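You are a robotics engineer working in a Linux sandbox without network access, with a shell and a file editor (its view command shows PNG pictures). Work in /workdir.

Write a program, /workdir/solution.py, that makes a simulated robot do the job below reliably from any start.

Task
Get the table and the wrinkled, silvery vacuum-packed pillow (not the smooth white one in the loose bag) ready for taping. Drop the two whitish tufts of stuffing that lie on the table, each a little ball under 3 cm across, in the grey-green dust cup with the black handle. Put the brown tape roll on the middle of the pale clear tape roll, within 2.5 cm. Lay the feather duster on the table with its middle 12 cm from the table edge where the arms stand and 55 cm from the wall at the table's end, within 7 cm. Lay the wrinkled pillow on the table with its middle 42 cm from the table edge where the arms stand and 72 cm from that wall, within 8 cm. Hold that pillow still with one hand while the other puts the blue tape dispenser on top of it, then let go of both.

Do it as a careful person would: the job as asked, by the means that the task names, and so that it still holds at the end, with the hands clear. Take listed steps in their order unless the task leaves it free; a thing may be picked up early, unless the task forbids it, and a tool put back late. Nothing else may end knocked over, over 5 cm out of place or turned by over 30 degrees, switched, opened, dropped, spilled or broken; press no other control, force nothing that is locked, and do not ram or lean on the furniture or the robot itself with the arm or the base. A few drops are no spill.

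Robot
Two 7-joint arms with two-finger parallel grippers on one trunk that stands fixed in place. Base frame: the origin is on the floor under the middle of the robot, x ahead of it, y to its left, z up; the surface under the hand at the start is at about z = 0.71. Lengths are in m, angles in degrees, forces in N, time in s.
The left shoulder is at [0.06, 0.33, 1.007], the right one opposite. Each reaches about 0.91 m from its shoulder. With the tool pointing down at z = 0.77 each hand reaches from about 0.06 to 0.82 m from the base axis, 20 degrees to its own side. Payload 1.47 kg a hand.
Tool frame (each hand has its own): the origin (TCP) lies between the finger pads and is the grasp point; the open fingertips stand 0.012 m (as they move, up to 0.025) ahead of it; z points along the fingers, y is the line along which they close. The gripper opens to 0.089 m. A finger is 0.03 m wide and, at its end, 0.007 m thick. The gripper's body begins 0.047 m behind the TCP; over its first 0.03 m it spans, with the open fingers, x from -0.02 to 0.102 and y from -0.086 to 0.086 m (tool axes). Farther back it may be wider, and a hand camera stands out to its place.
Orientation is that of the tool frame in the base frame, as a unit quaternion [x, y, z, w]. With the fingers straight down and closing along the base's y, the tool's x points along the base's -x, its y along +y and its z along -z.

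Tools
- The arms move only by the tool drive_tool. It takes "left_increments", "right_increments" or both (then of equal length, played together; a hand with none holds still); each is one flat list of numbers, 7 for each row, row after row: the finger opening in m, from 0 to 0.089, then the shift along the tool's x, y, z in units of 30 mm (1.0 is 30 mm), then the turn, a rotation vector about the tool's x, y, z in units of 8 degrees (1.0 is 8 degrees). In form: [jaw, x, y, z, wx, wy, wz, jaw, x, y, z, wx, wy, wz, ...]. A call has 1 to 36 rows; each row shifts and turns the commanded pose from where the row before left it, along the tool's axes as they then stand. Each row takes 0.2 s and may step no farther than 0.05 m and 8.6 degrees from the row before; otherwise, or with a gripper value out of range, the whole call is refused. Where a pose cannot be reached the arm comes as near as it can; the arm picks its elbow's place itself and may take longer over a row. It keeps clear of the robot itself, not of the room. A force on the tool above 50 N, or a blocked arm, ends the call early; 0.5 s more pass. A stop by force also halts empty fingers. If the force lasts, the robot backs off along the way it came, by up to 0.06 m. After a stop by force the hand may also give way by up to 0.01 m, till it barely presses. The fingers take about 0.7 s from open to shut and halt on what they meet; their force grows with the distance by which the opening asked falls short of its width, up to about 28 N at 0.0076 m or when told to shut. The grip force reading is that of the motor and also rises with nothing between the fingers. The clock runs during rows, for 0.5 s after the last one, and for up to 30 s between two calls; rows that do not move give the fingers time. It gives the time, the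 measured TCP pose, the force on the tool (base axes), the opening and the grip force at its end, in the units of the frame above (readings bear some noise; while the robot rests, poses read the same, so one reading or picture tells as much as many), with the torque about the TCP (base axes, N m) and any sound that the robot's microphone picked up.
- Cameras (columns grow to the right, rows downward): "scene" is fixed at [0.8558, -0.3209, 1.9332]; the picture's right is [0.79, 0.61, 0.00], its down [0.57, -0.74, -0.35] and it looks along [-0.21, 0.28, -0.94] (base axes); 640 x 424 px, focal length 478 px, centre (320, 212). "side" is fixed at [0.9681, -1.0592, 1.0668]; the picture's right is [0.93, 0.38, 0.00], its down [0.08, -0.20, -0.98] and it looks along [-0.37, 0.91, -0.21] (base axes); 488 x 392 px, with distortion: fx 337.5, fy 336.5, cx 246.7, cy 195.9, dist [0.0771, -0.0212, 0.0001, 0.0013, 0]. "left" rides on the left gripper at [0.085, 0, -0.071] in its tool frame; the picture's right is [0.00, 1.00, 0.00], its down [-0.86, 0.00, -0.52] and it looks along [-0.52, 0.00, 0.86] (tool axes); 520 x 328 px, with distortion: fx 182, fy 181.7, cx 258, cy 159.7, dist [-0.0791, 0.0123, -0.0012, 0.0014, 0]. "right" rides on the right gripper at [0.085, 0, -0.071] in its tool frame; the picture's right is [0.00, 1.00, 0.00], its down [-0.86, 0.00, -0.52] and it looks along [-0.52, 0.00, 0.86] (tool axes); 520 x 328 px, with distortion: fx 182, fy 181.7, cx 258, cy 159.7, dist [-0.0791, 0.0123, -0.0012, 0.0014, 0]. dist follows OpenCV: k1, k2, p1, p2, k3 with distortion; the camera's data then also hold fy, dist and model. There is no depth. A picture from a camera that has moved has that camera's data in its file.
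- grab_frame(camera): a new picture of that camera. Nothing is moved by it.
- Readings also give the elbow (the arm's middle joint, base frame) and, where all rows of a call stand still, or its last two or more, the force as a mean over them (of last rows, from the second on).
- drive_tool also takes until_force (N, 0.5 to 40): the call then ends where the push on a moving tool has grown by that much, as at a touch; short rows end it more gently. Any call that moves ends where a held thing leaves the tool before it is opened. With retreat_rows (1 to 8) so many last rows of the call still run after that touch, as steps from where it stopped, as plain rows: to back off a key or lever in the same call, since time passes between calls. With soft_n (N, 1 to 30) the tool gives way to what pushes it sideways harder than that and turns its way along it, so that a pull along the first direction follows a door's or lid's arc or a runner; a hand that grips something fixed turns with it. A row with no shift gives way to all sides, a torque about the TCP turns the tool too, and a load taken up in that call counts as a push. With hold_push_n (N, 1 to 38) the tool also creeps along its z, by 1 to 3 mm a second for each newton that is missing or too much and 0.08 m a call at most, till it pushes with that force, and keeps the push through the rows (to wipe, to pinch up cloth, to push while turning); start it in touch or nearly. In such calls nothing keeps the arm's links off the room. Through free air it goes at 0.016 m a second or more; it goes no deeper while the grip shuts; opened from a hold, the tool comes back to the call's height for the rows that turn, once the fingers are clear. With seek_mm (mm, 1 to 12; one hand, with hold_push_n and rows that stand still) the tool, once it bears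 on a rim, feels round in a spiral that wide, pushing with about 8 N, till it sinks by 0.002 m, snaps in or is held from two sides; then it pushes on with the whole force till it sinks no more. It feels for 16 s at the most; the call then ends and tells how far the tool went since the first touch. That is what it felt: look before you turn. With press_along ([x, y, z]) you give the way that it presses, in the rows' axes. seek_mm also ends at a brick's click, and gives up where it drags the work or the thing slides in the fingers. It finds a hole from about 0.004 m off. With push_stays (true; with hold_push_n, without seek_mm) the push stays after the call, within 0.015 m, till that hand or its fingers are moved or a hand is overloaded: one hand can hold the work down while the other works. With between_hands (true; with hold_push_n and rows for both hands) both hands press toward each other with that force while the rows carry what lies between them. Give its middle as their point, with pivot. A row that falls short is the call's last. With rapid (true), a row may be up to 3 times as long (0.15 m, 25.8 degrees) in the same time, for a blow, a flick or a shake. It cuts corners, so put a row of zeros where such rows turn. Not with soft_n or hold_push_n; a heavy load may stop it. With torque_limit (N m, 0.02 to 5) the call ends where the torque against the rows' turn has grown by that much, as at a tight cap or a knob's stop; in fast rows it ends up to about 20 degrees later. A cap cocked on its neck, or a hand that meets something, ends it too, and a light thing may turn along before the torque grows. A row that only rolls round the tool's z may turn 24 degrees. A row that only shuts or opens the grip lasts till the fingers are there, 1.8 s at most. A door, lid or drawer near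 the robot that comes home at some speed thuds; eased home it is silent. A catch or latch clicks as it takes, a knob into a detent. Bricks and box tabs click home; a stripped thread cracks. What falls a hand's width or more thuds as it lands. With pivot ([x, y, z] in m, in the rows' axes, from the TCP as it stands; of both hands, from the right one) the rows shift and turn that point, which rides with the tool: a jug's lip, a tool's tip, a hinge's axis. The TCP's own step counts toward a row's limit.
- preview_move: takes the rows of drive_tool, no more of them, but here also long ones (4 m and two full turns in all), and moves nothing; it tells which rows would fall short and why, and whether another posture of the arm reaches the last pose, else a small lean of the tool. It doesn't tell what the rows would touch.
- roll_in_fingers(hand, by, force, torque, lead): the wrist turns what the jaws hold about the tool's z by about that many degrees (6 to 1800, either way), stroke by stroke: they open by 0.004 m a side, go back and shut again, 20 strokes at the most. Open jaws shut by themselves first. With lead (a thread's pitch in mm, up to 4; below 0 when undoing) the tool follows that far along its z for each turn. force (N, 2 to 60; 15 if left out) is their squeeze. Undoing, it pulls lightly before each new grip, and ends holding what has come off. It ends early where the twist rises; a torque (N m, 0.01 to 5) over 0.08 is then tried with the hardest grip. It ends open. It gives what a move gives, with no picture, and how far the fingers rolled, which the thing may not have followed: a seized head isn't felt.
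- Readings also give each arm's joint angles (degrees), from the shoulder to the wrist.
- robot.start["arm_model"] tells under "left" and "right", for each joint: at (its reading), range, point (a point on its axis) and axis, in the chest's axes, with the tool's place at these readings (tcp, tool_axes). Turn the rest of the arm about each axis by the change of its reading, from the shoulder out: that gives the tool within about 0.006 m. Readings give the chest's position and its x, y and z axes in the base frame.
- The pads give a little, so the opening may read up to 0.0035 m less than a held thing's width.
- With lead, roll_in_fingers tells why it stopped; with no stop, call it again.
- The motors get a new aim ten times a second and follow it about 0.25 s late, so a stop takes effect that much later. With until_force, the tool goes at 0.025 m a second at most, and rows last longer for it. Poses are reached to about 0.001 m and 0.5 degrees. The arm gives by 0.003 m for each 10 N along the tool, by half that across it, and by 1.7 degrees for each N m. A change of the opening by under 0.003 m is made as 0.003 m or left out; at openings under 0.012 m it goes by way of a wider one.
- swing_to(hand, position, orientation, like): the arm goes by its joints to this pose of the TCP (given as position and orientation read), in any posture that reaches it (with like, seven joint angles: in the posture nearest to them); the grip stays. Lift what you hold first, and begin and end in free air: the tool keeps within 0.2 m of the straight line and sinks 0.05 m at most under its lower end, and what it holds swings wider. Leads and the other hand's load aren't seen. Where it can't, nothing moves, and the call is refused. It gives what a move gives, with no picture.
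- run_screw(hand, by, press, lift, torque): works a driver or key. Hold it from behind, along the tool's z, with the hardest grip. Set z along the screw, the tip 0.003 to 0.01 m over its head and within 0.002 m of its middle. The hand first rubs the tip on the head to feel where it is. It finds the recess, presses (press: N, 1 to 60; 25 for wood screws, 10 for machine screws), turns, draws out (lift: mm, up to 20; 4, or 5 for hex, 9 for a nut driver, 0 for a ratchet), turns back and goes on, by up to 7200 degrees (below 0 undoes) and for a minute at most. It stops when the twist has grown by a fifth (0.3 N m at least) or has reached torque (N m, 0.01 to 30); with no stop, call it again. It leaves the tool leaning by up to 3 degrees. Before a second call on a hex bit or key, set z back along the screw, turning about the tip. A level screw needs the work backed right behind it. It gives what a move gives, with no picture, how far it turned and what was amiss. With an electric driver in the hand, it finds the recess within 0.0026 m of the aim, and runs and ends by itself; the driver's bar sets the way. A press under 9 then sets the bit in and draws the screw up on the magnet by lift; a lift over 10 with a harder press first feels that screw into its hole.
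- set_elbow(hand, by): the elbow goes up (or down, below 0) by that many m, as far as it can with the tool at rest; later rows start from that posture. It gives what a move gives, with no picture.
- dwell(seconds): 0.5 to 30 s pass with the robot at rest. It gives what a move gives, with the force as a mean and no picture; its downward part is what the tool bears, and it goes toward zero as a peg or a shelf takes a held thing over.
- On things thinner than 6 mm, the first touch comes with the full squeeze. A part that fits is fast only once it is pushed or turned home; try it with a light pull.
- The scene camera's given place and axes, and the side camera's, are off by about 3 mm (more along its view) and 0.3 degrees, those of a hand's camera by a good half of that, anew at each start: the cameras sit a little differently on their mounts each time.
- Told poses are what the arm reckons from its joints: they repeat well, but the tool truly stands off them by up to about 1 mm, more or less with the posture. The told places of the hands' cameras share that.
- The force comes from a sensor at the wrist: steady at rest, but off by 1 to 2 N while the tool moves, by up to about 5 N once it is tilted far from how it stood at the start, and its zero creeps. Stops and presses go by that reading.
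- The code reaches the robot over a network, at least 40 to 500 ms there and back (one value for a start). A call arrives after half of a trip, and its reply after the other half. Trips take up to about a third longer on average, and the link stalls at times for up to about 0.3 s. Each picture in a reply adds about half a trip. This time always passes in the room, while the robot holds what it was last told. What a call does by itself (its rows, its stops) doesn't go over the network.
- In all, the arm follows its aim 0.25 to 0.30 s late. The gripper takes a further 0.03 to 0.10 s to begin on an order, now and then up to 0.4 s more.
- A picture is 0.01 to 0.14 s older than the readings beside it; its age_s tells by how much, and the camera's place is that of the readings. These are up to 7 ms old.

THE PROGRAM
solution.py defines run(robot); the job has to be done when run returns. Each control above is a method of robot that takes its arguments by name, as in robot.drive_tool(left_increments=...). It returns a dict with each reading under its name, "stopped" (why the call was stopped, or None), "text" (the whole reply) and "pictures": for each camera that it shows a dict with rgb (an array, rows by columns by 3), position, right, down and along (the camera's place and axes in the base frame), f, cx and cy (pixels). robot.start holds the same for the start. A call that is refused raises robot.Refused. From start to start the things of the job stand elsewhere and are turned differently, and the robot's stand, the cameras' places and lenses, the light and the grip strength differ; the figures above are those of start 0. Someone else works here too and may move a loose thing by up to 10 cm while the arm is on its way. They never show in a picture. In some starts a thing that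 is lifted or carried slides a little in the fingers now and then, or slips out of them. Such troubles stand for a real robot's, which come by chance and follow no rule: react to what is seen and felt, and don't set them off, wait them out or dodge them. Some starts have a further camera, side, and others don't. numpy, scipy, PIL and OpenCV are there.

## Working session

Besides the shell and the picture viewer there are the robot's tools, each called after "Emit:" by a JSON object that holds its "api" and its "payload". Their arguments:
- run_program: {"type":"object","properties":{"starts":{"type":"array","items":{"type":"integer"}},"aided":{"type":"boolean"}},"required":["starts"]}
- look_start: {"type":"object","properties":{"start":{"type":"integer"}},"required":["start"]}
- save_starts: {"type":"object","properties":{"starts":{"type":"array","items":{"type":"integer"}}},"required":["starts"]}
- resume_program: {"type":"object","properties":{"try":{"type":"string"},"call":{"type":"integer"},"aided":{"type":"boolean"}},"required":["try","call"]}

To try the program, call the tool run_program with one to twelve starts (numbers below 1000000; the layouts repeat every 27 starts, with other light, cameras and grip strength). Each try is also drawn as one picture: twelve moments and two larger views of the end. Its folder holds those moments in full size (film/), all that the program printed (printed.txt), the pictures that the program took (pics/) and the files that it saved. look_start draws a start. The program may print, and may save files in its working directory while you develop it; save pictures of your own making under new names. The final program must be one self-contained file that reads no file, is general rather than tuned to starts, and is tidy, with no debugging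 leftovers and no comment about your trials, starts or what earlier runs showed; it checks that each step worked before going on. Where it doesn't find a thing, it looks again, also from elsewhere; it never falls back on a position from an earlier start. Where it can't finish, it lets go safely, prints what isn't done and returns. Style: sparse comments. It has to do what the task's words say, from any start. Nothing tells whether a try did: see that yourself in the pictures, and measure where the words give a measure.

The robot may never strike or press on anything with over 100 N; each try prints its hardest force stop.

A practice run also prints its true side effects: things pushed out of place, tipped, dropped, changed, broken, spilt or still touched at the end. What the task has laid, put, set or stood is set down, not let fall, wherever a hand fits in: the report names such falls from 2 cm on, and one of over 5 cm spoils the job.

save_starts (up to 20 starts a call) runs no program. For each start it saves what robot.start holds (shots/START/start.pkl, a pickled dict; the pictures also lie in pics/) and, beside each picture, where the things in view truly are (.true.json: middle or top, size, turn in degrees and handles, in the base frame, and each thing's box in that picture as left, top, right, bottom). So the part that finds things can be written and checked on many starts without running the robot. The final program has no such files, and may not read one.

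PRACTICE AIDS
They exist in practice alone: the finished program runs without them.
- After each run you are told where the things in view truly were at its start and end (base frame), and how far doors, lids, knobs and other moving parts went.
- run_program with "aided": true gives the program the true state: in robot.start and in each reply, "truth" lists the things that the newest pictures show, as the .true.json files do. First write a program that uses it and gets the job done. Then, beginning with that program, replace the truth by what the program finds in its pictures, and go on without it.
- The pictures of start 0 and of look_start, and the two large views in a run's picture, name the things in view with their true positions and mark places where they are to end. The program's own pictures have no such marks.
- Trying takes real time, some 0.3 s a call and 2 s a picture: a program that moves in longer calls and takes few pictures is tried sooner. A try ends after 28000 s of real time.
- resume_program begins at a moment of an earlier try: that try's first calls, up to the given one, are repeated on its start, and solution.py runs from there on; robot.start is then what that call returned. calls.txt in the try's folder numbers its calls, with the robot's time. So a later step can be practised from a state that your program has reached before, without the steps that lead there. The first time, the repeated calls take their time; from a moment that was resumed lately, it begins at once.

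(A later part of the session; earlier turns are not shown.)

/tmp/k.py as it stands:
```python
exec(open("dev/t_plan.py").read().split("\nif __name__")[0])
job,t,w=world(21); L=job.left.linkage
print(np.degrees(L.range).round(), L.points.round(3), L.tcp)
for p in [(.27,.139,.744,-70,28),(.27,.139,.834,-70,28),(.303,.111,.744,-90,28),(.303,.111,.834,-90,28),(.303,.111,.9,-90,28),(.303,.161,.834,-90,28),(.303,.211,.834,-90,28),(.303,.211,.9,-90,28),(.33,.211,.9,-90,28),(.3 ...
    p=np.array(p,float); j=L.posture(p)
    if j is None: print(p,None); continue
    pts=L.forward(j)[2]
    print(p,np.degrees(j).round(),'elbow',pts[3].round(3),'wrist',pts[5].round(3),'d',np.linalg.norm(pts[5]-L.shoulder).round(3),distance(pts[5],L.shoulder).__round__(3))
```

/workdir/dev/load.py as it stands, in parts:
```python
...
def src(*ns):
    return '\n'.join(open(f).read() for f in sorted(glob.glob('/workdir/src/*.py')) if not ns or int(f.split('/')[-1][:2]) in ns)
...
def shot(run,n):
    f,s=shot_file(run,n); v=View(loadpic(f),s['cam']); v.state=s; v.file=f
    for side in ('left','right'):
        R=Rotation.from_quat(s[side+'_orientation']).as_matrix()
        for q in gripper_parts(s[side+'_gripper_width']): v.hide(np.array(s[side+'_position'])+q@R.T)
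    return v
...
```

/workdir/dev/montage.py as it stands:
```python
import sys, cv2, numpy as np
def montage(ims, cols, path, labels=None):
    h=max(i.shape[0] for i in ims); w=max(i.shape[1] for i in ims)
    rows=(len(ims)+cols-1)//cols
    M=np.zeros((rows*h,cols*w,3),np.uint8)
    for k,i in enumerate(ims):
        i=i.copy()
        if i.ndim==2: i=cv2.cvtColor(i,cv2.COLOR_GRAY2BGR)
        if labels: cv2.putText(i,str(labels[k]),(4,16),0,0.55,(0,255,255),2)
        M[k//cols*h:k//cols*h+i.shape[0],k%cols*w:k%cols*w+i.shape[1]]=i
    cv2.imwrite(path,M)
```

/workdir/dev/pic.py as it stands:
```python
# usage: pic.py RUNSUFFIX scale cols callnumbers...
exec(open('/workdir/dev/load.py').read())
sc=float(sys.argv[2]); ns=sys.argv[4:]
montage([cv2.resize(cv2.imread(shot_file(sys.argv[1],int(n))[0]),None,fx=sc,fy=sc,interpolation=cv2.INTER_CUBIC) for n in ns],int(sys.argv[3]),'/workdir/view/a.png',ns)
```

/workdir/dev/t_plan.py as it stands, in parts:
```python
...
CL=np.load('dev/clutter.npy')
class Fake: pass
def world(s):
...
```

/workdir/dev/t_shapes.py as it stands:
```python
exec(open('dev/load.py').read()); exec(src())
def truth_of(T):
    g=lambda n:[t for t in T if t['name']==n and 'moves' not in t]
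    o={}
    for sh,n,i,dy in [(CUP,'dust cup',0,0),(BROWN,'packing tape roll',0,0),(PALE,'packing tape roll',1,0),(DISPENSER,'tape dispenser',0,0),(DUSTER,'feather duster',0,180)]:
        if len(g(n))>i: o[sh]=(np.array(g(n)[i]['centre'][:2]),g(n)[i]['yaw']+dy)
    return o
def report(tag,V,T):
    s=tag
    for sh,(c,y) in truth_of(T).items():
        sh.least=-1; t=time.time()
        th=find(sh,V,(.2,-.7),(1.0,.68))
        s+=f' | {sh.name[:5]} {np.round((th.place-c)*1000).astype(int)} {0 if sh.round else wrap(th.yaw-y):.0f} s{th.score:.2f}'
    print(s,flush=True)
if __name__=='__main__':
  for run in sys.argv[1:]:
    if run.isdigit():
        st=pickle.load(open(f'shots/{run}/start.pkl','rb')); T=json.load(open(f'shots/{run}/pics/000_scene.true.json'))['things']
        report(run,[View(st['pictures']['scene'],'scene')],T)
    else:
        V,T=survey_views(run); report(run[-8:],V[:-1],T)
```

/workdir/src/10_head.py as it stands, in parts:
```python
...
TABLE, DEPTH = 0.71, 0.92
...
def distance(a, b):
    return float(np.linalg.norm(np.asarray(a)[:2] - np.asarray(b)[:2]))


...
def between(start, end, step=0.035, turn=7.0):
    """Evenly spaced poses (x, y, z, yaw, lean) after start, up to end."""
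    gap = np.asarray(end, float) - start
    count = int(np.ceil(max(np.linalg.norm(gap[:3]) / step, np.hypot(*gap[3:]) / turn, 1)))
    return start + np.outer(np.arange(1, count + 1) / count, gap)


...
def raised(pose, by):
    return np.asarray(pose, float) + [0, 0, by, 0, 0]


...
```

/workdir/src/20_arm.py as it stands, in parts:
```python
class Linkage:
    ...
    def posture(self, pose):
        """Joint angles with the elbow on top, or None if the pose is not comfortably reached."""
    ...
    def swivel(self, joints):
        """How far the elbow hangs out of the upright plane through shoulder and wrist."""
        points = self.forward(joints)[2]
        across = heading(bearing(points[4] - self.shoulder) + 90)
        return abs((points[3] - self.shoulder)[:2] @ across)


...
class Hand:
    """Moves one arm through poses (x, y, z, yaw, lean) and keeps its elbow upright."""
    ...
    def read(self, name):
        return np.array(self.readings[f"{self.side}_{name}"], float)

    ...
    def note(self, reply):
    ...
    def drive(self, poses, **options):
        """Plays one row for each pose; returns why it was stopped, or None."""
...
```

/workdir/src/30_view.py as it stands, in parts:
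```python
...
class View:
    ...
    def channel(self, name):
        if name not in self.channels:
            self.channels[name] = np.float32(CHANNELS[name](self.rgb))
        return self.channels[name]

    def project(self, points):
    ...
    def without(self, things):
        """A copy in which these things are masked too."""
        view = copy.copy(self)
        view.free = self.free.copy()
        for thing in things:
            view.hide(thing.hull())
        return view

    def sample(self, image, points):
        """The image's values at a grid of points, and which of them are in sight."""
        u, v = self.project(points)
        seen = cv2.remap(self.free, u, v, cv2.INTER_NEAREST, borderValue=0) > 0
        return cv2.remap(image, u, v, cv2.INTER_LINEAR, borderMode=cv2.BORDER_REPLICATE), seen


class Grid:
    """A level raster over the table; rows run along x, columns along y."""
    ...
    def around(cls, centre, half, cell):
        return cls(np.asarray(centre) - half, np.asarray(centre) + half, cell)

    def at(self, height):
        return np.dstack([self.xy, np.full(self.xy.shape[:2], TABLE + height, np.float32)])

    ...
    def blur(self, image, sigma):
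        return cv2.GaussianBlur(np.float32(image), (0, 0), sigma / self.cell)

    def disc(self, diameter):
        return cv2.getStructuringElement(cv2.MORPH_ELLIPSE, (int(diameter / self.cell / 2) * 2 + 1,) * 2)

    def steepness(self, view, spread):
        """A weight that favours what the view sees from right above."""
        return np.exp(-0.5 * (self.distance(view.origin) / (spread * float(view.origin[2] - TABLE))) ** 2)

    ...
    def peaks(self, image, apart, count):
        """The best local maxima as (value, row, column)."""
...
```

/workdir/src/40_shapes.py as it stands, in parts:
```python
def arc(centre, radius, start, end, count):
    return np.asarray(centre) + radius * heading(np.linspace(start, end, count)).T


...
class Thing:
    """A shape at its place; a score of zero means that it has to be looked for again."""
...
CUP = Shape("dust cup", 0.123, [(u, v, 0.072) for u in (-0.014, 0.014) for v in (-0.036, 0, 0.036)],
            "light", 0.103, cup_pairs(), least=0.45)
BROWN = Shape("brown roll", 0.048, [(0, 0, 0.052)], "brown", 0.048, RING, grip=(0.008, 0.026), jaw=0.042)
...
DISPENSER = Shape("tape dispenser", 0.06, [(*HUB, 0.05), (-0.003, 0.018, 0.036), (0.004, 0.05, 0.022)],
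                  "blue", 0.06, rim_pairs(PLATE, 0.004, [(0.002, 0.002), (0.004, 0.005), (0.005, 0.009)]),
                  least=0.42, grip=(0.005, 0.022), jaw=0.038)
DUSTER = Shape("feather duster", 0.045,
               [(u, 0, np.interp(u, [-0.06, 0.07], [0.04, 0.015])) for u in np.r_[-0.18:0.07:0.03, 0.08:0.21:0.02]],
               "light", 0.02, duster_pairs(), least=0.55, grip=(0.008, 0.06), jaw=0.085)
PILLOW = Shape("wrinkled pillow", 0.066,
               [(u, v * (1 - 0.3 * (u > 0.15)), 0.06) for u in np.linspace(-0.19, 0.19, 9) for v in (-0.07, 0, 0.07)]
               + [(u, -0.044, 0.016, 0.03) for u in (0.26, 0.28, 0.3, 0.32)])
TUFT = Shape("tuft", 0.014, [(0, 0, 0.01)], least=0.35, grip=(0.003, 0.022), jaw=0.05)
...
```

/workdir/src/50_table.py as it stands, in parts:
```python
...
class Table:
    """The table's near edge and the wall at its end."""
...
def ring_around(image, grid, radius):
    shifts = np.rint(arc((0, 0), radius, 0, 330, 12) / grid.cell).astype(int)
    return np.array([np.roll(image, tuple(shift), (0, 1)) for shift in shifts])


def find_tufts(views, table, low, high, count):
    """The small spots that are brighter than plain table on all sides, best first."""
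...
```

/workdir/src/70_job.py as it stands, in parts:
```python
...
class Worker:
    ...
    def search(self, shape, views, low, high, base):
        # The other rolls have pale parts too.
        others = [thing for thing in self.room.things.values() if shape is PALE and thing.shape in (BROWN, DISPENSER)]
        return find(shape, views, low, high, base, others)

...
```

```bash
cd /workdir; sed -i 's/^class Fake: pass/class Fake: Refused=KeyError/' dev/t_plan.py; python3 /tmp/k.py
```

```text
[[-175.  175.]
 [-116.  118.]
 [-175.  175.]
 [  -3.  181.]
 [-175.  175.]
 [ -95.  178.]
 [-175.  175.]] [[ 0.06   0.33   1.007]
 [ 0.06   0.33   1.007]
 [-0.026  0.5    1.229]
 [ 0.009  0.477  1.261]
 [ 0.264  0.276  1.394]
 [ 0.264  0.276  1.394]
 [ 0.321  0.226  1.297]] [0.3198 0.2253 1.1473]
[  0.27    0.139   0.744 -70.     28.   ] [ 130.  -55.  -96.  175.   53.  -42. -103.] elbow [0.256 0.481 1.172] wrist [0.166 0.209 0.97 ] d 0.165 0.161
[  0.27    0.139   0.834 -70.     28.   ] None
[  0.303   0.111   0.744 -90.     28.   ] [  38.    5.    0.  158.   93.   22. -142.] elbow [0.119 0.283 1.295] wrist [0.256 0.174 0.99 ] d 0.251 0.25
[  0.303   0.111   0.834 -90.     28.   ] [  36.  -20.   -1.  166.   54.   28. -103.] elbow [0.021 0.36  1.301] wrist [0.229 0.212 1.06 ] d 0.213 0.206
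[  0.303   0.111   0.9   -90.     28.   ] [ 32. -33.  -2. 164.  37.  40. -86.] elbow [-0.037  0.393  1.282] wrist [0.227 0.231 1.116] d 0.223 0.194
[  0.303   0.161   0.834 -90.     28.   ] [  25.  -25.   -1.  169.   49.   34. -107.] elbow [-0.011  0.364  1.294] wrist [0.23  0.257 1.063] d 0.194 0.186
[  0.303   0.211   0.834 -90.     28.   ] [  11.  -29.   -1.  171.   43.   41. -114.] elbow [-0.033  0.35   1.289] wrist [0.234 0.3   1.066] d 0.186 0.177
[  0.303   0.211   0.9   -90.     28.   ] [   8.  -41.   -1.  167.   33.   56. -103.] elbow [-0.092  0.352  1.262] wrist [0.229 0.312 1.126] d 0.208 0.17
[  0.33    0.211   0.9   -90.     28.   ] [   7.  -34.   -1.  162.   35.   54. -105.] elbow [-0.057  0.346  1.28 ] wrist [0.257 0.309 1.127] d 0.232 0.198
[0.3  0.33 0.83 0.   0.  ] [  0. -35.  -0. 172.   0.  42.   0.] elbow [-0.064  0.33   1.278] wrist [0.224 0.33  1.077] d 0.179 0.164
[0.25 0.33 0.83 0.   0.  ] None
[0.3  0.33 0.95 0.   0.  ] [  0. -48.  -0. 158.   0.  70.   0.] elbow [-0.124  0.33   1.241] wrist [0.224 0.33  1.197] d 0.251 0.164
[ 0.38  0.33  1.03  0.   10.  ] [  0. -40.   0. 144.   0.  66.   0.] elbow [-0.089  0.33   1.265] wrist [0.262 0.33  1.26 ] d 0.324 0.203
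[0.3  0.25 0.83 0.   0.  ] [ 18. -31.  -0. 170.   0.  41.  18.] elbow [-0.04   0.363  1.286] wrist [0.228 0.274 1.077] d 0.191 0.177
[ 0.3   0.25  0.95  0.   20.  ] [ 24. -67.   1. 171.  -9.  57.  28.] elbow [-0.167  0.431  1.172] wrist [0.153 0.286 1.159] d 0.184 0.103
```

```bash
cd /workdir; python3 - <<'E'
import glob,re
real=[];other=[]
for f in sorted(glob.glob('runs/01[2-6]*/log.txt')):
    L=open(f).read().split('\n')
    for i,l in enumerate(L):
        m=re.search(r'spot_tuft R \[(.*?)\] -> <tuft (\S+) y\S+ b\S+ s([\d.]+)',l)
        if m:
            nxt=' '.join(L[i+1:i+5])
            took='> take' in L[i+1]
            w=re.search(r'set_jaw R 0.000 -> ([\d.]+)',nxt)
            print(f.split('/')[1],m.group(1),m.group(2),m.group(3),'TAKE '+(w.group(1) if w else '-') if took else '')
E
python3 - <<'E'
import json,glob,numpy as np
P=[]
for s in range(27):
    T=[]
    for f in glob.glob(f'/workdir/shots/{s}/pics/*.true.json'):
        t=json.load(open(f))['things']
        if len(t)>len(T): T=t
    P+=[t['centre'][:2] for t in T if t['name']=='stuffing tuft']
P=np.array(P); print(len(P),P.min(0),P.max(0))
E
```

```text
015_start17 0.520 -0.308 0.521,-0.309 0.42 TAKE 0.006
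015_start17 0.324 -0.103 0.329,-0.102 0.92 TAKE 0.008
015_start4 0.586 -0.428 0.585,-0.428 0.95 TAKE 0.008
015_start4 0.280 -0.268 0.280,-0.266 1.03 TAKE 0.006
015_start8 0.550 -0.304 0.549,-0.303 0.68 TAKE 0.006
015_start8 0.516 -0.261 0.517,-0.261 0.67 TAKE 0.006
015_start9 0.471 -0.138 0.470,-0.137 0.70 TAKE 0.006
015_start9 0.570 -0.417 0.574,-0.414 1.04 TAKE 0.005
016_start40 0.458 -0.384 0.460,-0.386 1.04 TAKE 0.008
016_start40 0.501 -0.342 0.481,-0.342 0.40 
016_start40 0.479 -0.466 0.479,-0.463 1.04 TAKE 0.007
016_start40 0.480 -0.464 0.479,-0.467 1.02 TAKE 0.007
016_start40 0.479 -0.467 0.479,-0.469 1.02 TAKE 0.006
016_start40 0.479 -0.469 0.477,-0.468 1.04 TAKE 0.005
016_start41 0.541 -0.301 0.541,-0.301 1.04 TAKE 0.005
016_start41 0.458 -0.577 0.458,-0.542 0.45 
016_start41 0.458 -0.542 0.456,-0.487 0.37 
016_start41 0.456 -0.487 0.357,-0.459 0.42 
016_start41 0.199 -0.470 0.199,-0.461 0.81 TAKE 0.000
016_start41 0.199 -0.461 0.200,-0.452 0.56 TAKE 0.000
016_start41 0.200 -0.452 0.218,-0.461 0.73 TAKE 0.000
016_start41 0.403 -0.045 0.403,-0.044 0.90 TAKE 0.005
016_start46 0.388 -0.181 0.394,-0.181 0.96 TAKE 0.007
016_start46 0.745 -0.627 0.701,-0.663 0.59 
016_start46 0.701 -0.663 0.656,-0.738 0.59 
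016_start46 0.433 -0.310 0.428,-0.309 0.94 TAKE 0.007
016_start47 0.484 -0.040 0.485,-0.042 0.47 TAKE 0.006
016_start47 0.624 -0.204 0.620,-0.201 0.49 TAKE 0.006
016_start48 0.462 -0.037 0.462,-0.034 1.04 TAKE 0.007
016_start48 0.480 -0.097 0.479,-0.095 1.04 TAKE 0.007
016_start49 0.419 -0.164 0.417,-0.165 0.80 TAKE 0.006
016_start49 0.456 -0.571 0.510,-0.549 0.40 
016_start49 0.345 -0.154 0.346,-0.152 1.04 TAKE 0.006
016_start50 0.282 -0.168 0.283,-0.167 1.04 TAKE 0.007
016_start50 0.454 -0.627 0.498,-0.686 0.82 
016_start50 0.678 -0.496 0.677,-0.496 0.92 TAKE 0.008
016_start53 0.457 -0.241 0.458,-0.240 0.85 TAKE 0.006
016_start53 0.666 -0.361 0.667,-0.363 1.04 TAKE 0.006
54 [ 0.278 -0.497] [ 0.725 -0.026]
```

```bash
cd /workdir; cat > dev/t_tuftcrop.py <<'E'
# crops of every spot_tuft result. usage: t_tuftcrop.py GLOB
exec(open('/workdir/dev/load.py').read()); exec(src())
import re
ims=[];labs=[]
for f in sorted(sum((glob.glob(f'runs/{g}*/log.txt') for g in sys.argv[1:]),[])):
    for l in open(f):
        m=re.search(r'#(\d+) +spot_tuft R \[(.*?)\].* -> <tuft (\S+),(\S+) y\S+ b\S+ s([\d.]+)',l)
        if m and float(m.group(5))<.9:
            v=shot(f[:-8],int(m.group(1))); p=np.array([float(m.group(3)),float(m.group(4))])
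            g=Grid.around(p,.05,.0006); im,seen=v.sample(cv2.imread(v.file),g.at(.007))
            ims.append(im); labs.append(f.split('/')[1][9:]+' '+m.group(1)+' '+m.group(5))
montage(ims,7,'/workdir/view/a.png',labs)
E
python3 dev/t_tuftcrop.py 015 016
```

```text
(no output)
```

View /workdir/view/a.png

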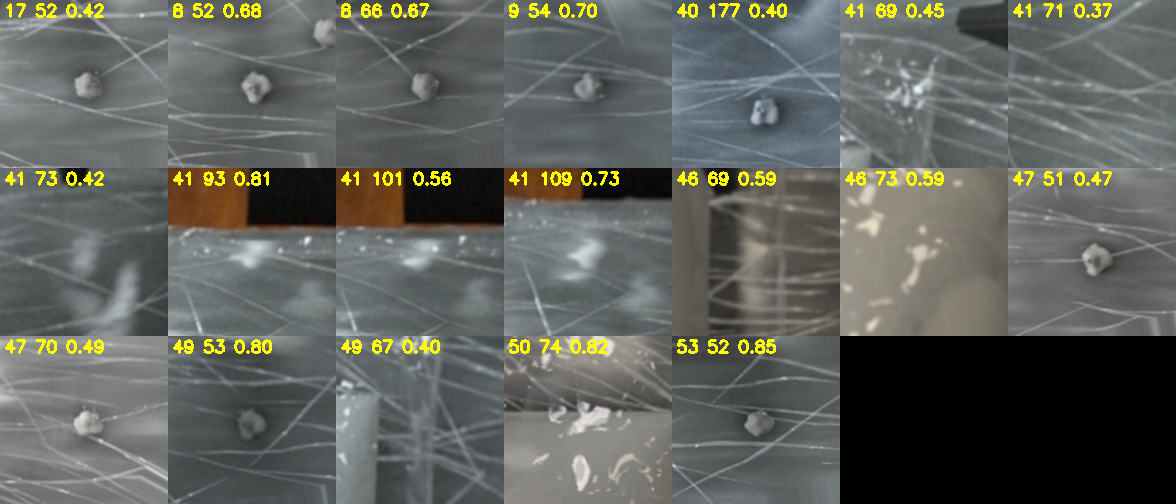

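```bash
cd /workdir; cat > dev/t_tuftprof.py <<'E'
exec(open('/workdir/dev/load.py').read()); exec(src())
import re
for f in sorted(sum((glob.glob(f'runs/{g}*/log.txt') for g in sys.argv[1:]),[])):
    L=open(f).read().split('\n')
    for i,l in enumerate(L):
        m=re.search(r'#(\d+) +spot_tuft R \[(.*?)\].* -> <tuft (\S+),(\S+) y\S+ b\S+ s([\d.]+)',l)
        if m:
            w=re.search(r'set_jaw R 0.000 -> ([\d.]+)',' '.join(L[i+1:i+5])); real=w and float(w.group(1))>.003
            v=shot(f[:-8],int(m.group(1))); p=np.array([float(m.group(3)),float(m.group(4))])
            rs=np.array([.002,.004,.006,.008,.009,.010,.012,.015,.02,.026])
            pts=np.stack([arc(p,r,0,345,24) for r in rs]); val,seen=v.sample(v.channel('light'),np.dstack([pts,np.full(pts.shape[:2],TABLE+.006)]))
            med=np.median(val,axis=1); far=med[-2:].mean()
            print('R' if real else '-',f.split('/')[1][9:],m.group(1),m.group(5),'h%.2f'%(v.origin[2]-TABLE),' '.join('%5.2f'%x for x in med-far),'| far %.2f'%far)
E
python3 dev/t_tuftprof.py 015 016
```

```text
R 17 52 0.42 h0.19  1.77  1.69  0.34 -0.41 -0.63 -0.69 -0.69 -0.48 -0.01  0.01 | far -0.04
R 17 66 0.92 h0.19  1.26  1.76  0.90 -0.50 -0.53 -0.63 -0.58 -0.19  0.02 -0.02 | far 0.04
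R 4 54 0.95 h0.19  1.24  1.37  1.01 -0.83 -0.94 -0.72 -0.53 -0.39 -0.14  0.14 | far 0.03
R 4 70 1.03 h0.23  1.04  1.09  0.27 -0.57 -0.67 -0.54 -0.55 -0.53 -0.04  0.04 | far 0.43
R 8 52 0.68 h0.19  1.40  1.47  1.05 -0.50 -0.57 -0.54 -0.43 -0.27 -0.02  0.02 | far -0.23
R 8 66 0.67 h0.19  2.30  1.69  0.61 -0.15 -0.16 -0.11 -0.14 -0.21 -0.08  0.08 | far -0.23
R 9 54 0.70 h0.19  1.91  1.28  0.71 -0.06  0.04 -0.11 -0.35 -0.12 -0.02  0.02 | far -0.16
R 9 69 1.04 h0.23  1.72  1.39  0.35 -0.23  0.15  0.08 -0.44 -0.16 -0.04  0.04 | far 0.15
R 40 54 1.04 h0.23  2.00  1.78  0.70  0.08 -0.05 -0.41 -0.53 -0.55 -0.11  0.11 | far -0.46
- 40 177 0.40 h0.19  1.15  1.25  0.09 -0.03 -0.11  0.04 -0.13 -0.15 -0.10  0.10 | far -0.06
R 40 233 1.04 h0.19  2.14  1.92  0.77 -0.24 -0.20 -0.03 -0.37 -0.33 -0.09  0.09 | far 0.14
R 40 257 1.02 h0.19  2.00  1.75  0.73 -0.25 -0.30 -0.19 -0.25 -0.27 -0.11  0.11 | far 0.17
R 40 411 1.02 h0.19  1.83  1.52  1.16 -0.41 -0.53 -0.35 -0.31 -0.23 -0.07  0.07 | far 0.15
R 40 435 1.04 h0.19  2.11  1.79  0.91 -0.40 -0.48 -0.44 -0.42 -0.27 -0.01  0.01 | far 0.10
R 41 47 1.04 h0.21  1.90  1.66  0.25 -0.19 -0.15 -0.21 -0.33 -0.28 -0.20  0.20 | far -0.08
- 41 69 0.45 h0.22  2.06  1.64  0.81  0.58  0.71  0.76  0.55  0.21 -0.07  0.07 | far -0.66
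- 41 71 0.37 h0.27  0.93  0.60  0.10 -0.07 -0.15 -0.17 -0.15 -0.08 -0.06  0.06 | far -0.24
- 41 73 0.42 h0.19  1.58  1.54  1.40  1.19  0.96  0.71  0.34  0.09 -0.04  0.04 | far 0.36
- 41 93 0.81 h0.17  2.50  2.52  2.31  1.76  1.62  1.23  0.53  0.34 -0.04  0.04 | far -0.05
- 41 101 0.56 h0.17  2.25  2.37  2.21  1.79  1.67  1.39  0.69  0.27 -0.04  0.04 | far -0.00
- 41 109 0.73 h0.17  2.29  2.07  1.72  1.41  1.14  0.94  0.63  0.46  0.23 -0.23 | far 0.19
R 41 154 0.90 h0.19  1.26  1.08  0.96  0.92  0.25 -0.36 -0.03 -0.16 -0.16  0.16 | far -0.99
R 46 53 0.96 h0.19  1.67  1.22  0.24  0.09 -0.22 -0.18 -0.59 -0.40  0.02 -0.02 | far -0.15
- 46 69 0.59 h0.20  2.00  1.80  1.36  0.93  0.66  0.54  0.23  0.26  0.19 -0.19 | far -0.50
- 46 73 0.59 h0.23  1.50  1.02  0.56  0.10  0.12  0.10  0.10  0.07  0.07 -0.07 | far 0.62
R 46 130 0.94 h0.21  1.83  1.70  1.33  0.03 -0.28 -0.32 -0.07  0.16 -0.04  0.04 | far -1.46
R 47 51 0.47 h0.19  1.67  1.32 -0.07 -0.02  0.08  0.10  0.08  0.07  0.07 -0.07 | far -0.23
R 47 70 0.49 h0.19  1.84  1.23  0.60  0.23  0.02 -0.30 -0.25 -0.15 -0.03  0.03 | far 0.08
R 48 49 1.04 h0.19  1.87  1.29  0.62 -0.27 -0.34 -0.40 -0.34 -0.22 -0.04  0.04 | far -0.65
R 48 64 1.04 h0.19  1.84  1.36  1.12 -0.40 -0.76 -0.63 -0.32 -0.13  0.06 -0.06 | far -0.48
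R 49 53 0.80 h0.19  0.99  1.07  0.35 -0.02 -0.71 -0.76 -0.67 -0.53 -0.04  0.04 | far -0.49
- 49 67 0.40 h0.22  0.75  0.59  0.41  0.04 -0.10 -0.08 -0.20 -0.13 -0.09  0.09 | far -0.40
R 49 73 1.04 h0.19  1.46  1.31  0.42 -0.22 -0.63 -0.80 -0.78 -0.35 -0.14  0.14 | far -0.78
R 50 58 1.04 h0.19  2.22  1.65  0.38 -0.11 -0.07 -0.23 -0.27 -0.04 -0.04  0.04 | far -0.43
- 50 74 0.82 h0.21  1.91  1.60  0.96  0.85  0.74  0.29  0.09 -0.00  0.05 -0.05 | far 0.92
R 50 76 0.92 h0.19  1.43  1.18  0.30 -0.73 -0.75 -0.65 -0.56 -0.39 -0.12  0.12 | far -0.11
R 53 52 0.85 h0.19  1.31  1.11  0.74  0.26 -0.71 -0.92 -0.79 -0.43 -0.08  0.08 | far -0.40
R 53 67 1.04 h0.18  2.20  1.56  0.54 -0.44 -0.39 -0.26 -0.25 -0.24  0.03 -0.03 | far -0.24
```

```bash
cd /workdir; cat > /tmp/d.py <<'E'
exec(open('/workdir/dev/load.py').read()); exec(src())
class T:
    def holds(s,p,m): return 1
for run,n,p in [('015_start17',52,(.521,-.309)),('016_start47',51,(.485,-.042)),('016_start47',70,(.62,-.201)),('015_start8',52,(.549,-.303))]:
    v=shot(run,n); p=np.array(p); print(run,v.origin.round(3),[ (t.place.round(3),round(t.score,2)) for t in find_tufts([v],T(),p-.14,p+.14,2)], v.project([*p,.717]))
E
python3 /tmp/d.py; grep -A3 "#52 " runs/015_start17/log.txt | head -5 | cut -c1-150; python3 dev/pic.py 015_start17 1 2 52 66
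```

```text
015_start17 [ 0.531 -0.305  0.895] [(array([ 0.419, -0.32 ]), 0.68), (array([ 0.521, -0.31 ]), 0.32)] (np.float32(259.69693), np.float32(65.55372))
016_start47 [ 0.495 -0.038  0.896] [(array([ 0.484, -0.041]), 0.47), (array([0.475, 0.064]), 0.08)] (np.float32(259.1765), np.float32(65.38834))
016_start47 [ 0.629 -0.195  0.895] [(array([ 0.621, -0.201]), 0.62), (array([ 0.645, -0.211]), 0.15)] (np.float32(253.82713), np.float32(64.67665))
015_start8 [ 0.56  -0.301  0.897] [(array([ 0.447, -0.315]), 0.91), (array([ 0.549, -0.302]), 0.69)] (np.float32(256.63776), np.float32(66.74105))
  72.7 #52   spot_tuft R [0.520 -0.308] -> <tuft 0.521,-0.309 y0 b0.000 s0.42 e2>
  75.6 #53   > take R <tuft 0.521,-0.309 y0 b0.000 s0.42 e2> [0.521 -0.309 0.736 15 0.000]
  79.4 #55    lower R 0.736 4 -> False z0.7365 F0.0 w0.0496
  81.3 #56    set_jaw R 0.000 -> 0.006 z0.7365 F0.6 w0.0056
```

View /workdir/view/a.png

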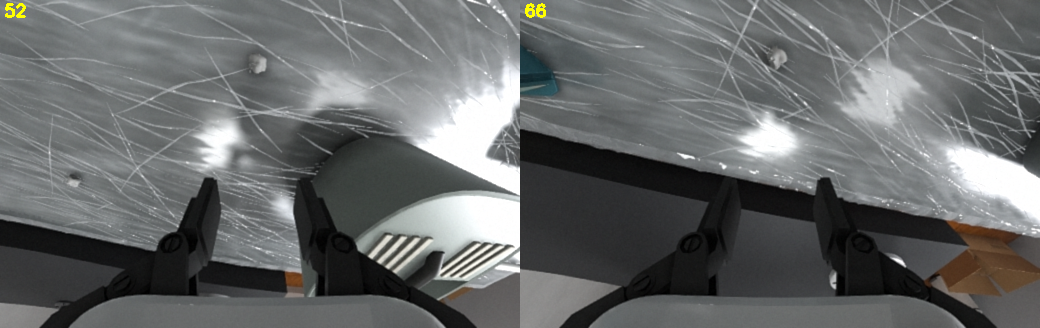

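```bash
cd /workdir; cat > dev/t_tuftvar.py <<'E'
exec(open('/workdir/dev/load.py').read()); exec(src())
import re,os
def layout_truth(s):
    T=[]
    for f in sorted(glob.glob(f'shots/{s%27}/pics/*.true.json')):
        t=json.load(open(f))['things']
        if len(t)>len(T): T=t
    return T
def true_things(T):
    g=lambda n:[t for t in T if t['name']==n and 'moves' not in t]
    wall=g('packing table')[0]['centre'][1]+.807
    th=[Thing(sh,t['centre'][:2],t['yaw']+180*(sh is DUSTER)) for sh,n in [(CUP,'dust cup'),(BROWN,'packing tape roll'),(DISPENSER,'tape dispenser'),(DUSTER,'feather duster')] for t in g(n)]
    tb=Table.__new__(Table); tb.outward,tb.edge,tb.wallward,tb.wall=np.array([1.,0]),.182,np.array([0,1.]),wall
    return th+[Thing(PILLOW,(.825,wall-.659),100)],tb,[np.array(t['centre'][:2]) for t in g('stuffing tuft')]
def variant(views,table,low,high,count,kth,halo,cell=.0015):
    grid = Grid(low, high, cell)
    total = weights = np.zeros(grid.xy.shape[:2], np.float32)
    for view in views:
        light, seen = view.sample(view.channel("light"), grid.at(0.007))
        light = grid.blur(cv2.morphologyEx(light, cv2.MORPH_OPEN, grid.disc(0.0065)), 0.0015)
        ring = np.sort(ring_around(light, grid, 0.013),axis=0)
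        weight = cv2.erode(np.uint8(seen), grid.disc(0.024), borderValue=0) * grid.steepness(view, 0.5)
        weight *= np.clip(1 - ring.mean(0), 0.02, 1)
        s=grid.blur(light, 0.002) - ring[kth]
        if halo: s=s-halo*np.maximum(ring_around(light,grid,.0105).mean(0)-ring_around(light,grid,.022).mean(0),0)
        total = total + weight * np.clip(s, -0.3, 1.2)
        weights = weights + weight
    scores = total / (weights + 0.15) * table.holds(grid.xy, 0.015)
    return [Thing(TUFT, grid.xy[row, column], score=value) for value, row, column in grid.peaks(scores, 0.018, count)]
VAR=[(-1,0),(-2,0),(-2,2),(-3,2),(-3,4)]
if __name__=='__main__':
  for run in sorted(glob.glob('runs/01[356]_*')):
    s=int(run.split('start')[1]); th,tb,tufts=true_things(layout_truth(s))
    log=json.load(open(run+'/log.json'))
    V=[shot(run,x['n']).without(th) for x in log['shots'][:17]]
    o=f'{s:2} '
    for var in VAR:
        F=variant(V,tb,(.182,-.7),(.88,.3),20,*var)
        tr=[max([f.score for f in F if distance(f.place,t)<.015],default=0) for t in tufts]
        fa=[f.score for f in F if all(distance(f.place,t)>=.015 for t in tufts)]
        o+='| '+' '.join(f'{x:.2f}' for x in tr)+f' f{fa[0]:.2f},{fa[2]:.2f} '
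    print(o,flush=True)
E
time python3 dev/t_tuftvar.py
```

```text
11 | 1.00 1.01 f0.64,0.29 | 1.05 1.02 f0.74,0.57 | 1.05 1.02 f0.56,0.50 | 1.05 1.03 f0.95,0.66 | 1.05 1.03 f0.95,0.66 
 4 | 0.57 1.03 f0.52,0.25 | 0.65 1.04 f0.57,0.34 | 0.65 1.04 f0.33,0.24 | 0.70 1.06 f0.55,0.43 | 0.69 1.06 f0.53,0.43 
 6 | 0.87 1.00 f0.76,0.47 | 0.91 1.02 f0.86,0.77 | 0.90 1.02 f0.83,0.53 | 0.93 1.02 f0.83,0.73 | 0.93 1.01 f0.83,0.60 
 7 | 0.61 0.95 f0.71,0.26 | 0.73 0.99 f0.80,0.54 | 0.66 0.99 f0.77,0.51 | 0.71 1.07 f1.01,0.73 | 0.70 1.07 f1.01,0.73 
17 | 0.56 0.67 f0.53,0.26 | 0.67 0.71 f0.56,0.38 | 0.61 0.68 f0.51,0.37 | 0.69 0.80 f0.80,0.64 | 0.67 0.79 f0.80,0.64 
 4 | 0.58 0.95 f0.51,0.24 | 0.68 0.97 f0.54,0.40 | 0.68 0.97 f0.25,0.23 | 0.74 0.98 f0.54,0.45 | 0.74 0.98 f0.51,0.45 
 8 | 0.85 0.79 f0.62,0.38 | 0.88 0.83 f0.83,0.65 | 0.87 0.77 f0.82,0.42 | 0.88 0.85 f1.01,0.82 | 0.87 0.80 f1.01,0.81 
 9 | 0.99 0.93 f0.58,0.30 | 1.05 0.95 f0.67,0.54 | 1.04 0.94 f0.62,0.44 | 1.05 0.96 f0.99,0.80 | 1.04 0.95 f0.99,0.80 
40 | 0.42 0.75 f0.47,0.24 | 0.47 0.81 f0.84,0.51 | 0.47 0.81 f0.84,0.43 | 0.52 0.83 f1.01,0.76 | 0.52 0.83 f1.01,0.76 
41 | 0.24 0.78 f0.54,0.40 | 0.34 0.79 f0.70,0.63 | 0.00 0.78 f0.70,0.43 | 0.00 0.79 f1.03,0.82 | 0.00 0.78 f1.03,0.82 
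46 | 0.41 0.21 f0.44,0.26 | 0.45 0.28 f0.61,0.48 | 0.39 0.23 f0.61,0.44 | 0.46 0.43 f0.95,0.81 | 0.40 0.40 f0.95,0.81 
47 | 0.57 0.56 f0.57,0.29 | 0.66 0.62 f0.78,0.53 | 0.45 0.60 f0.53,0.38 | 0.61 0.71 f0.70,0.43 | 0.49 0.69 f0.70,0.39 
48 | 0.98 0.94 f0.66,0.25 | 1.01 0.99 f0.69,0.56 | 1.01 0.95 f0.65,0.40 | 1.01 0.96 f0.96,0.64 | 1.01 0.93 f0.96,0.64 
49 | 0.79 0.51 f0.74,0.39 | 0.80 0.58 f0.85,0.67 | 0.80 0.57 f0.67,0.48 | 0.82 0.67 f0.98,0.79 | 0.82 0.66 f0.98,0.79 
50 | 0.96 0.64 f0.67,0.25 | 0.99 0.70 f0.75,0.44 | 0.99 0.65 f0.42,0.31 | 1.02 0.69 f0.71,0.38 | 1.02 0.69 f0.71,0.38 
53 | 0.60 0.77 f0.66,0.20 | 0.62 0.95 f0.75,0.60 | 0.62 0.94 f0.74,0.25 | 0.70 0.99 f1.04,0.60 | 0.70 0.99 f1.04,0.60 
real	1m43.233s
user	1m42.237s
sys	0m3.408s
```

```bash
cd /workdir; cat > dev/t_tuftclose.py <<'E'
exec(open('/workdir/dev/t_tuftvar.py').read().split("VAR=")[0])
def like(view,place,k=2,pc=50):
    rings = np.stack([arc(place, radius, 0, 345, 24) for radius in (0.003, 0.0095, 0.012, 0.022)])
    light = view.sample(view.channel("light"), np.dstack([rings, np.full(rings.shape[:2], TABLE + 0.006)]))[0]
    core=np.median(light[0]); halo=np.percentile(light[1:3],pc); table=np.percentile(light[3],pc)
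    return core - halo - k * max(halo - table, 0)
R=[];F=[]
for f in sorted(sum((glob.glob(f'runs/{g}*/log.txt') for g in sys.argv[1:]),[])):
    run=f[:-8]; s=int(run.split('start')[1]); th,tb,tufts=true_things(layout_truth(s))
    for l in open(f):
        m=re.search(r'#(\d+) +spot_tuft R \[(.*?)\]',l)
        if m and not (s==40 and int(m.group(1))>60):
            v=shot(run,int(m.group(1))).without(th); p=np.array(m.group(2).split(),float)
            for t in find_tufts([v],tb,p-.14,p+.14,5):
                if t.score>.1 and distance(t.place,p)<.12:
                    row=(s,int(m.group(1)),t.score,distance(t.place,v.origin),v.origin[2]-TABLE,like(v,t.place),like(v,t.place,2,70),like(v,t.place,3,70))
                    (R if min(distance(t.place,q) for q in tufts)<.012 else F).append(row)
np.set_printoptions(precision=2,suppress=True,linewidth=150)
R=np.array(R);F=np.array(F); print(len(R),len(F)); print(R[np.argsort(R[:,6])[:10]]); print(F[np.argsort(-F[:,6])[:14]])
E
python3 dev/t_tuftclose.py 015 016
```

```text
25 99
[[ 41.   154.     0.88   0.01   0.19   1.06  -0.59  -1.02]
 [  4.    70.     1.03   0.04   0.23   1.39   0.93   0.93]
 [ 46.    53.     0.95   0.     0.19   1.83   1.22   1.22]
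 [ 47.    51.     0.48   0.01   0.19   1.6    1.39   1.39]
 [  9.    69.     1.04   0.01   0.23   1.75   1.45   1.45]
 [  4.    54.     0.86   0.01   0.19   2.08   1.5    1.5 ]
 [  9.    54.     0.75   0.01   0.19   1.99   1.6    1.6 ]
 [ 49.    53.     0.68   0.01   0.19   1.81   1.61   1.61]
 [ 50.    58.     1.04   0.01   0.19   1.93   1.68   1.65]
 [  8.    52.     0.65   0.06   0.19   1.94   1.71   1.7 ]]
[[  4.    70.     0.75   0.12   0.23   2.36   2.37   2.32]
 [ 49.    69.     0.17   0.09   0.24   1.64   1.54   1.54]
 [ 46.    73.     0.6    0.09   0.23   1.42   1.48   1.48]
 [ 50.    74.     0.38   0.09   0.21   1.45   1.39   1.38]
 [  8.    52.     0.91   0.11   0.19   1.67   1.3    1.3 ]
 [ 46.    53.     0.35   0.03   0.19   1.35   0.99   0.99]
 [  8.    52.     0.69   0.09   0.19   1.57   0.95   0.74]
 [ 46.   130.     0.99   0.06   0.21   0.67   0.94   0.92]
 [ 48.    49.     0.14   0.1    0.19   1.     0.91   0.91]
 [ 17.    52.     0.69   0.11   0.19   0.96   0.84   0.84]
 [ 46.    67.     0.29   0.03   0.2    1.14   0.84   0.74]
 [ 41.   109.     0.12   0.14   0.17   0.97   0.81   0.81]
 [ 41.    71.     0.38   0.06   0.27   1.07   0.81   0.81]
 [ 46.   130.     0.52   0.06   0.21   1.68   0.8    0.59]]
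```

```bash
cd /workdir; python3 - <<'E'
import glob,re,collections
C=collections.defaultdict(list)
for f in sorted(glob.glob('runs/01[3-6]*/log.txt')):
    L=open(f).read().split('\n')
    for i,l in enumerate(L[:-1]):
        m=re.search(r'#(\d+) +> (take|put) . (<\w+)?',l); n=re.search(r'#(\d+) +lower',L[i+1])
        if m and n: C[m.group(2)+str(m.group(3))].append(int(n.group(1))-int(m.group(1)))
for k,v in C.items(): print(k,collections.Counter(v))
E
grep -h "lower R 0.826" runs/01[3-6]*/log.txt | awk '{print $7,$9}' | sort | uniq -c | sort -rn | head -5; cat > /tmp/e.py <<'E'
import json
for s in (40,41):
    for l in open(f'/workdir/runs/016_start{s}/calls.txt').read().split('\n')[52:68 if s==40 else 52]: print(s,l)
E
python3 /tmp/e.py; ls runs/016_start40 runs/016_start40/film | head -40
```

```text
take<tuft Counter({2: 35, 3: 2, 8: 1})
take<brown Counter({2: 17})
putNone Counter({4: 31, 6: 12, 10: 8, 5: 6, 11: 3, 8: 3, 7: 1})
take<dispenser Counter({2: 24, 3: 3, 4: 1})
take<duster Counter({2: 16})
     30 -> z0.8260
40 53 67.5 s drive_tool
40 54 67.5 s grab_frame
40 55 69.7 s drive_tool
40 56 70.5 s drive_tool
40 57 71.6 s drive_tool
40 58 72.8 s drive_tool
40 59 73.8 s drive_tool
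40 60 75.0 s drive_tool
40 61 76.2 s drive_tool
40 62 77.4 s drive_tool
40 63 80.0 s drive_tool
40 64 81.8 s drive_tool
40 65 83.0 s drive_tool
40 66 89.0 s drive_tool
40 67 89.1 s grab_frame
40 68 90.8 s drive_tool
runs/016_start40:
calls.txt
film
film.png
log.json
log.txt
pics
printed.txt
solution.py

runs/016_start40/film:
00_0s.png
01_23s.png
02_57s.png
03_89s.png
04_127s.png
05_159s.png
06_221s.png
07_274s.png
08_383s.png
09_475s.png
10_623s.png
11_688s.png
```

```bash
cd /workdir; cat src/10_head.py src/20_arm.py src/30_view.py src/40_shapes.py > solution.py; cat >> solution.py <<'E'
def run(robot):
    st=dict(robot.start)
    if 'arm_model' not in st: print(list(st))
    h=Hand(robot,'left',st)
    def show(t): print(t,np.degrees(h.joints).round(),h.read('elbow'),h.read('position'),round(h.linkage.swivel(h.joints),3),round(st['time'],1))
    show('start')
    def up():
        try:
            r=robot.set_elbow(hand='left',by=0.2); h.note(r); show('set '+str(r['stopped'])); print(r['text'][:200])
        except robot.Refused as e: print('refused',e)
    up()
    h.jaw=.085
    h.drive(between(h.pose,raised(h.pose,.06),.012)); show('up'); up()
    h.drive(between(h.pose,h.pose+[.1,0,0,0,0],.02)); show('out'); up()
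    h.drive(between(h.pose,h.pose+[.1,0,.05,60,-20],.02)); show('turn'); up()
    h.drive(between(h.pose,h.pose+[0,0,0,60,0],.02)); show('turn'); up()
    print(np.degrees(h.linkage.posture(h.pose)).round())
E
```

```text
(no output)
```

Emit:
{"api": "resume_program", "payload": {"try": "016_start48", "call": 130}}

```text
start 48: the program ran to its end; ended at 248 s after 9 calls; force stops 0; side effects: none; picture: runs/017_start48/film.png
truly, at the start (base frame, m): stuffing tuft middle [0.465, -0.03, 0.715], turned -122.0 degrees; dust cup middle [0.379, -0.33, 0.771], turned -40.0 degrees; stuffing tuft middle [0.483, -0.094, 0.715], turned 131.0 degrees; packing tape roll middle [0.602, 0.433, 0.734], turned 34.0 degrees; packing tape roll middle [0.283, 0.486, 0.734], turned 94.0 degrees; feather duster middle [0.93, 0.436, 0.727], turned -170.0 degrees; packing table back strip top [0.315, -0.2, 0.71], turned 90.0 degrees; vacuum-packed pillow middle [0.82, -0.009, 0.74]; packing table middle [0.64, -0.157, 0.355], turned 90.0 degrees; tape dispenser middle [0.346, 0.319, 0.74], turned 9.0 degrees; packing tape roll middle [0.353, 0.287, 0.74], turned to 0.0 degrees (shut 0.0, open 360.0); tape brake middle [0.315, 0.277, 0.74], turned to -0.0 degrees (shut 0.0, open 2.0); shipping label middle [0.5, 0.19, 0.71], turned -98.0 degrees
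truly, at the end (base frame, m): stuffing tuft middle [0.396, -0.359, 0.719], turned -134.0 degrees; dust cup middle [0.379, -0.33, 0.771], turned -40.0 degrees; stuffing tuft middle [0.344, -0.402, 0.719], turned 52.0 degrees; packing tape roll middle [0.28, 0.49, 0.782], turned 31.0 degrees; packing tape roll middle [0.283, 0.486, 0.734], turned 94.0 degrees; feather duster middle [0.294, 0.081, 0.727], turned 112.0 degrees; packing table back strip top [0.315, -0.2, 0.71], turned 90.0 degrees; vacuum-packed pillow middle [0.82, -0.009, 0.74]; packing table middle [0.64, -0.157, 0.355], turned 90.0 degrees; tape dispenser middle [0.346, 0.319, 0.74], turned 9.0 degrees; shipping label middle [0.5, 0.19, 0.71], turned -98.0 degrees; packing tape roll middle [0.353, 0.287, 0.74], turned to 0.0 degrees (shut 0.0, open 360.0); tape brake middle [0.315, 0.277, 0.74], turned to -0.0 degrees (shut 0.0, open 2.0)
truly, parts that move: packing tape roll turns from 0 (shut) to 360 (open) degrees: 0 at the start, 0 to 0 on the way, 0 at the end; tape brake turns from 0 (shut) to 2 (open) degrees: -0 at the start, -0 to -0 on the way, -0 at the end
start [ 135.  -19. -117.  181.  -14.  -27.  -42.] [0.1759 0.379  1.2771] [0.2707 0.139  0.7494] 0.095 234.5
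set None [ 153.  -14. -139.  179.  -32.  -29.  -28.] [0.172  0.349  1.2821] [0.271  0.139  0.7495] 0.053 235.9
time: 235.9
left_position: [0.271, 0.139, 0.7495]
left_orientation: [0.794, -0.557, 0.199, 0.139]
left_force: [0.1, 0.0, 0.1]
left_wrist_torque: [0.02, 0.02, -0.01]
left_gripper_width: 0.0847
left_gri
up [ 134.   10. -129.  169.  -95.  -32.   36.] [0.077  0.2898 1.3009] [0.2709 0.1395 0.809 ] 0.039 237.8
set None [ 134.   10. -129.  169.  -95.  -32.   36.] [0.0782 0.2899 1.3011] [0.2709 0.1392 0.809 ] 0.038 238.9
time: 238.9
left_position: [0.2709, 0.1392, 0.809]
left_orientation: [0.795, -0.556, 0.197, 0.138]
left_force: [0.0, 0.0, 0.2]
left_wrist_torque: [0.02, 0.0, -0.01]
left_gripper_width: 0.0847
left_gri
out [ 147.  -15. -139.  142. -132.  -21.   71.] [0.1729 0.3629 1.2808] [0.3704 0.1399 0.8083] 0.045 241.1
set None [ 147.  -15. -139.  142. -132.  -21.   71.] [0.1719 0.363  1.2809] [0.3706 0.1399 0.8084] 0.045 242.2
time: 242.2
left_position: [0.3706, 0.1399, 0.8084]
left_orientation: [0.795, -0.556, 0.198, 0.139]
left_force: [0.0, -0.4, 0.1]
left_wrist_torque: [0.07, 0.01, 0.01]
left_gripper_width: 0.0847
left_g
turn [ 176.  -12. -153.  127. -174.  -24.  153.] [0.166  0.3119 1.2851] [0.4133 0.1408 0.8307] 0.024 244.2
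set None [ 176.  -12. -153.  127. -174.  -24.  153.] [0.166  0.3119 1.2851] [0.4132 0.141  0.8306] 0.024 245.4
time: 245.4
left_position: [0.4132, 0.141, 0.8306]
left_orientation: [0.911, -0.374, 0.159, 0.069]
left_force: [0.1, 0.3, 0.2]
left_wrist_torque: [-0.02, 0.03, -0.02]
left_gripper_width: 0.0847
left_g
turn [ 176.  -11. -152.  128. -174.  -24.  163.] [0.1621 0.313  1.286 ] [0.4121 0.1436 0.8317] 0.023 246.6
set None [ 176.  -11. -152.  128. -174.  -24.  163.] [0.1621 0.313  1.286 ] [0.412  0.1434 0.8316] 0.023 247.8
time: 247.8
left_position: [0.412, 0.1434, 0.8316]
left_orientation: [0.94, -0.294, 0.156, 0.079]
left_force: [0.1, -0.1, 0.4]
left_wrist_torque: [0.05, 0.03, -0.01]
left_gripper_width: 0.0847
left_gr
[ 28.   5.  -0. 131. -11.  43.  86.]
```

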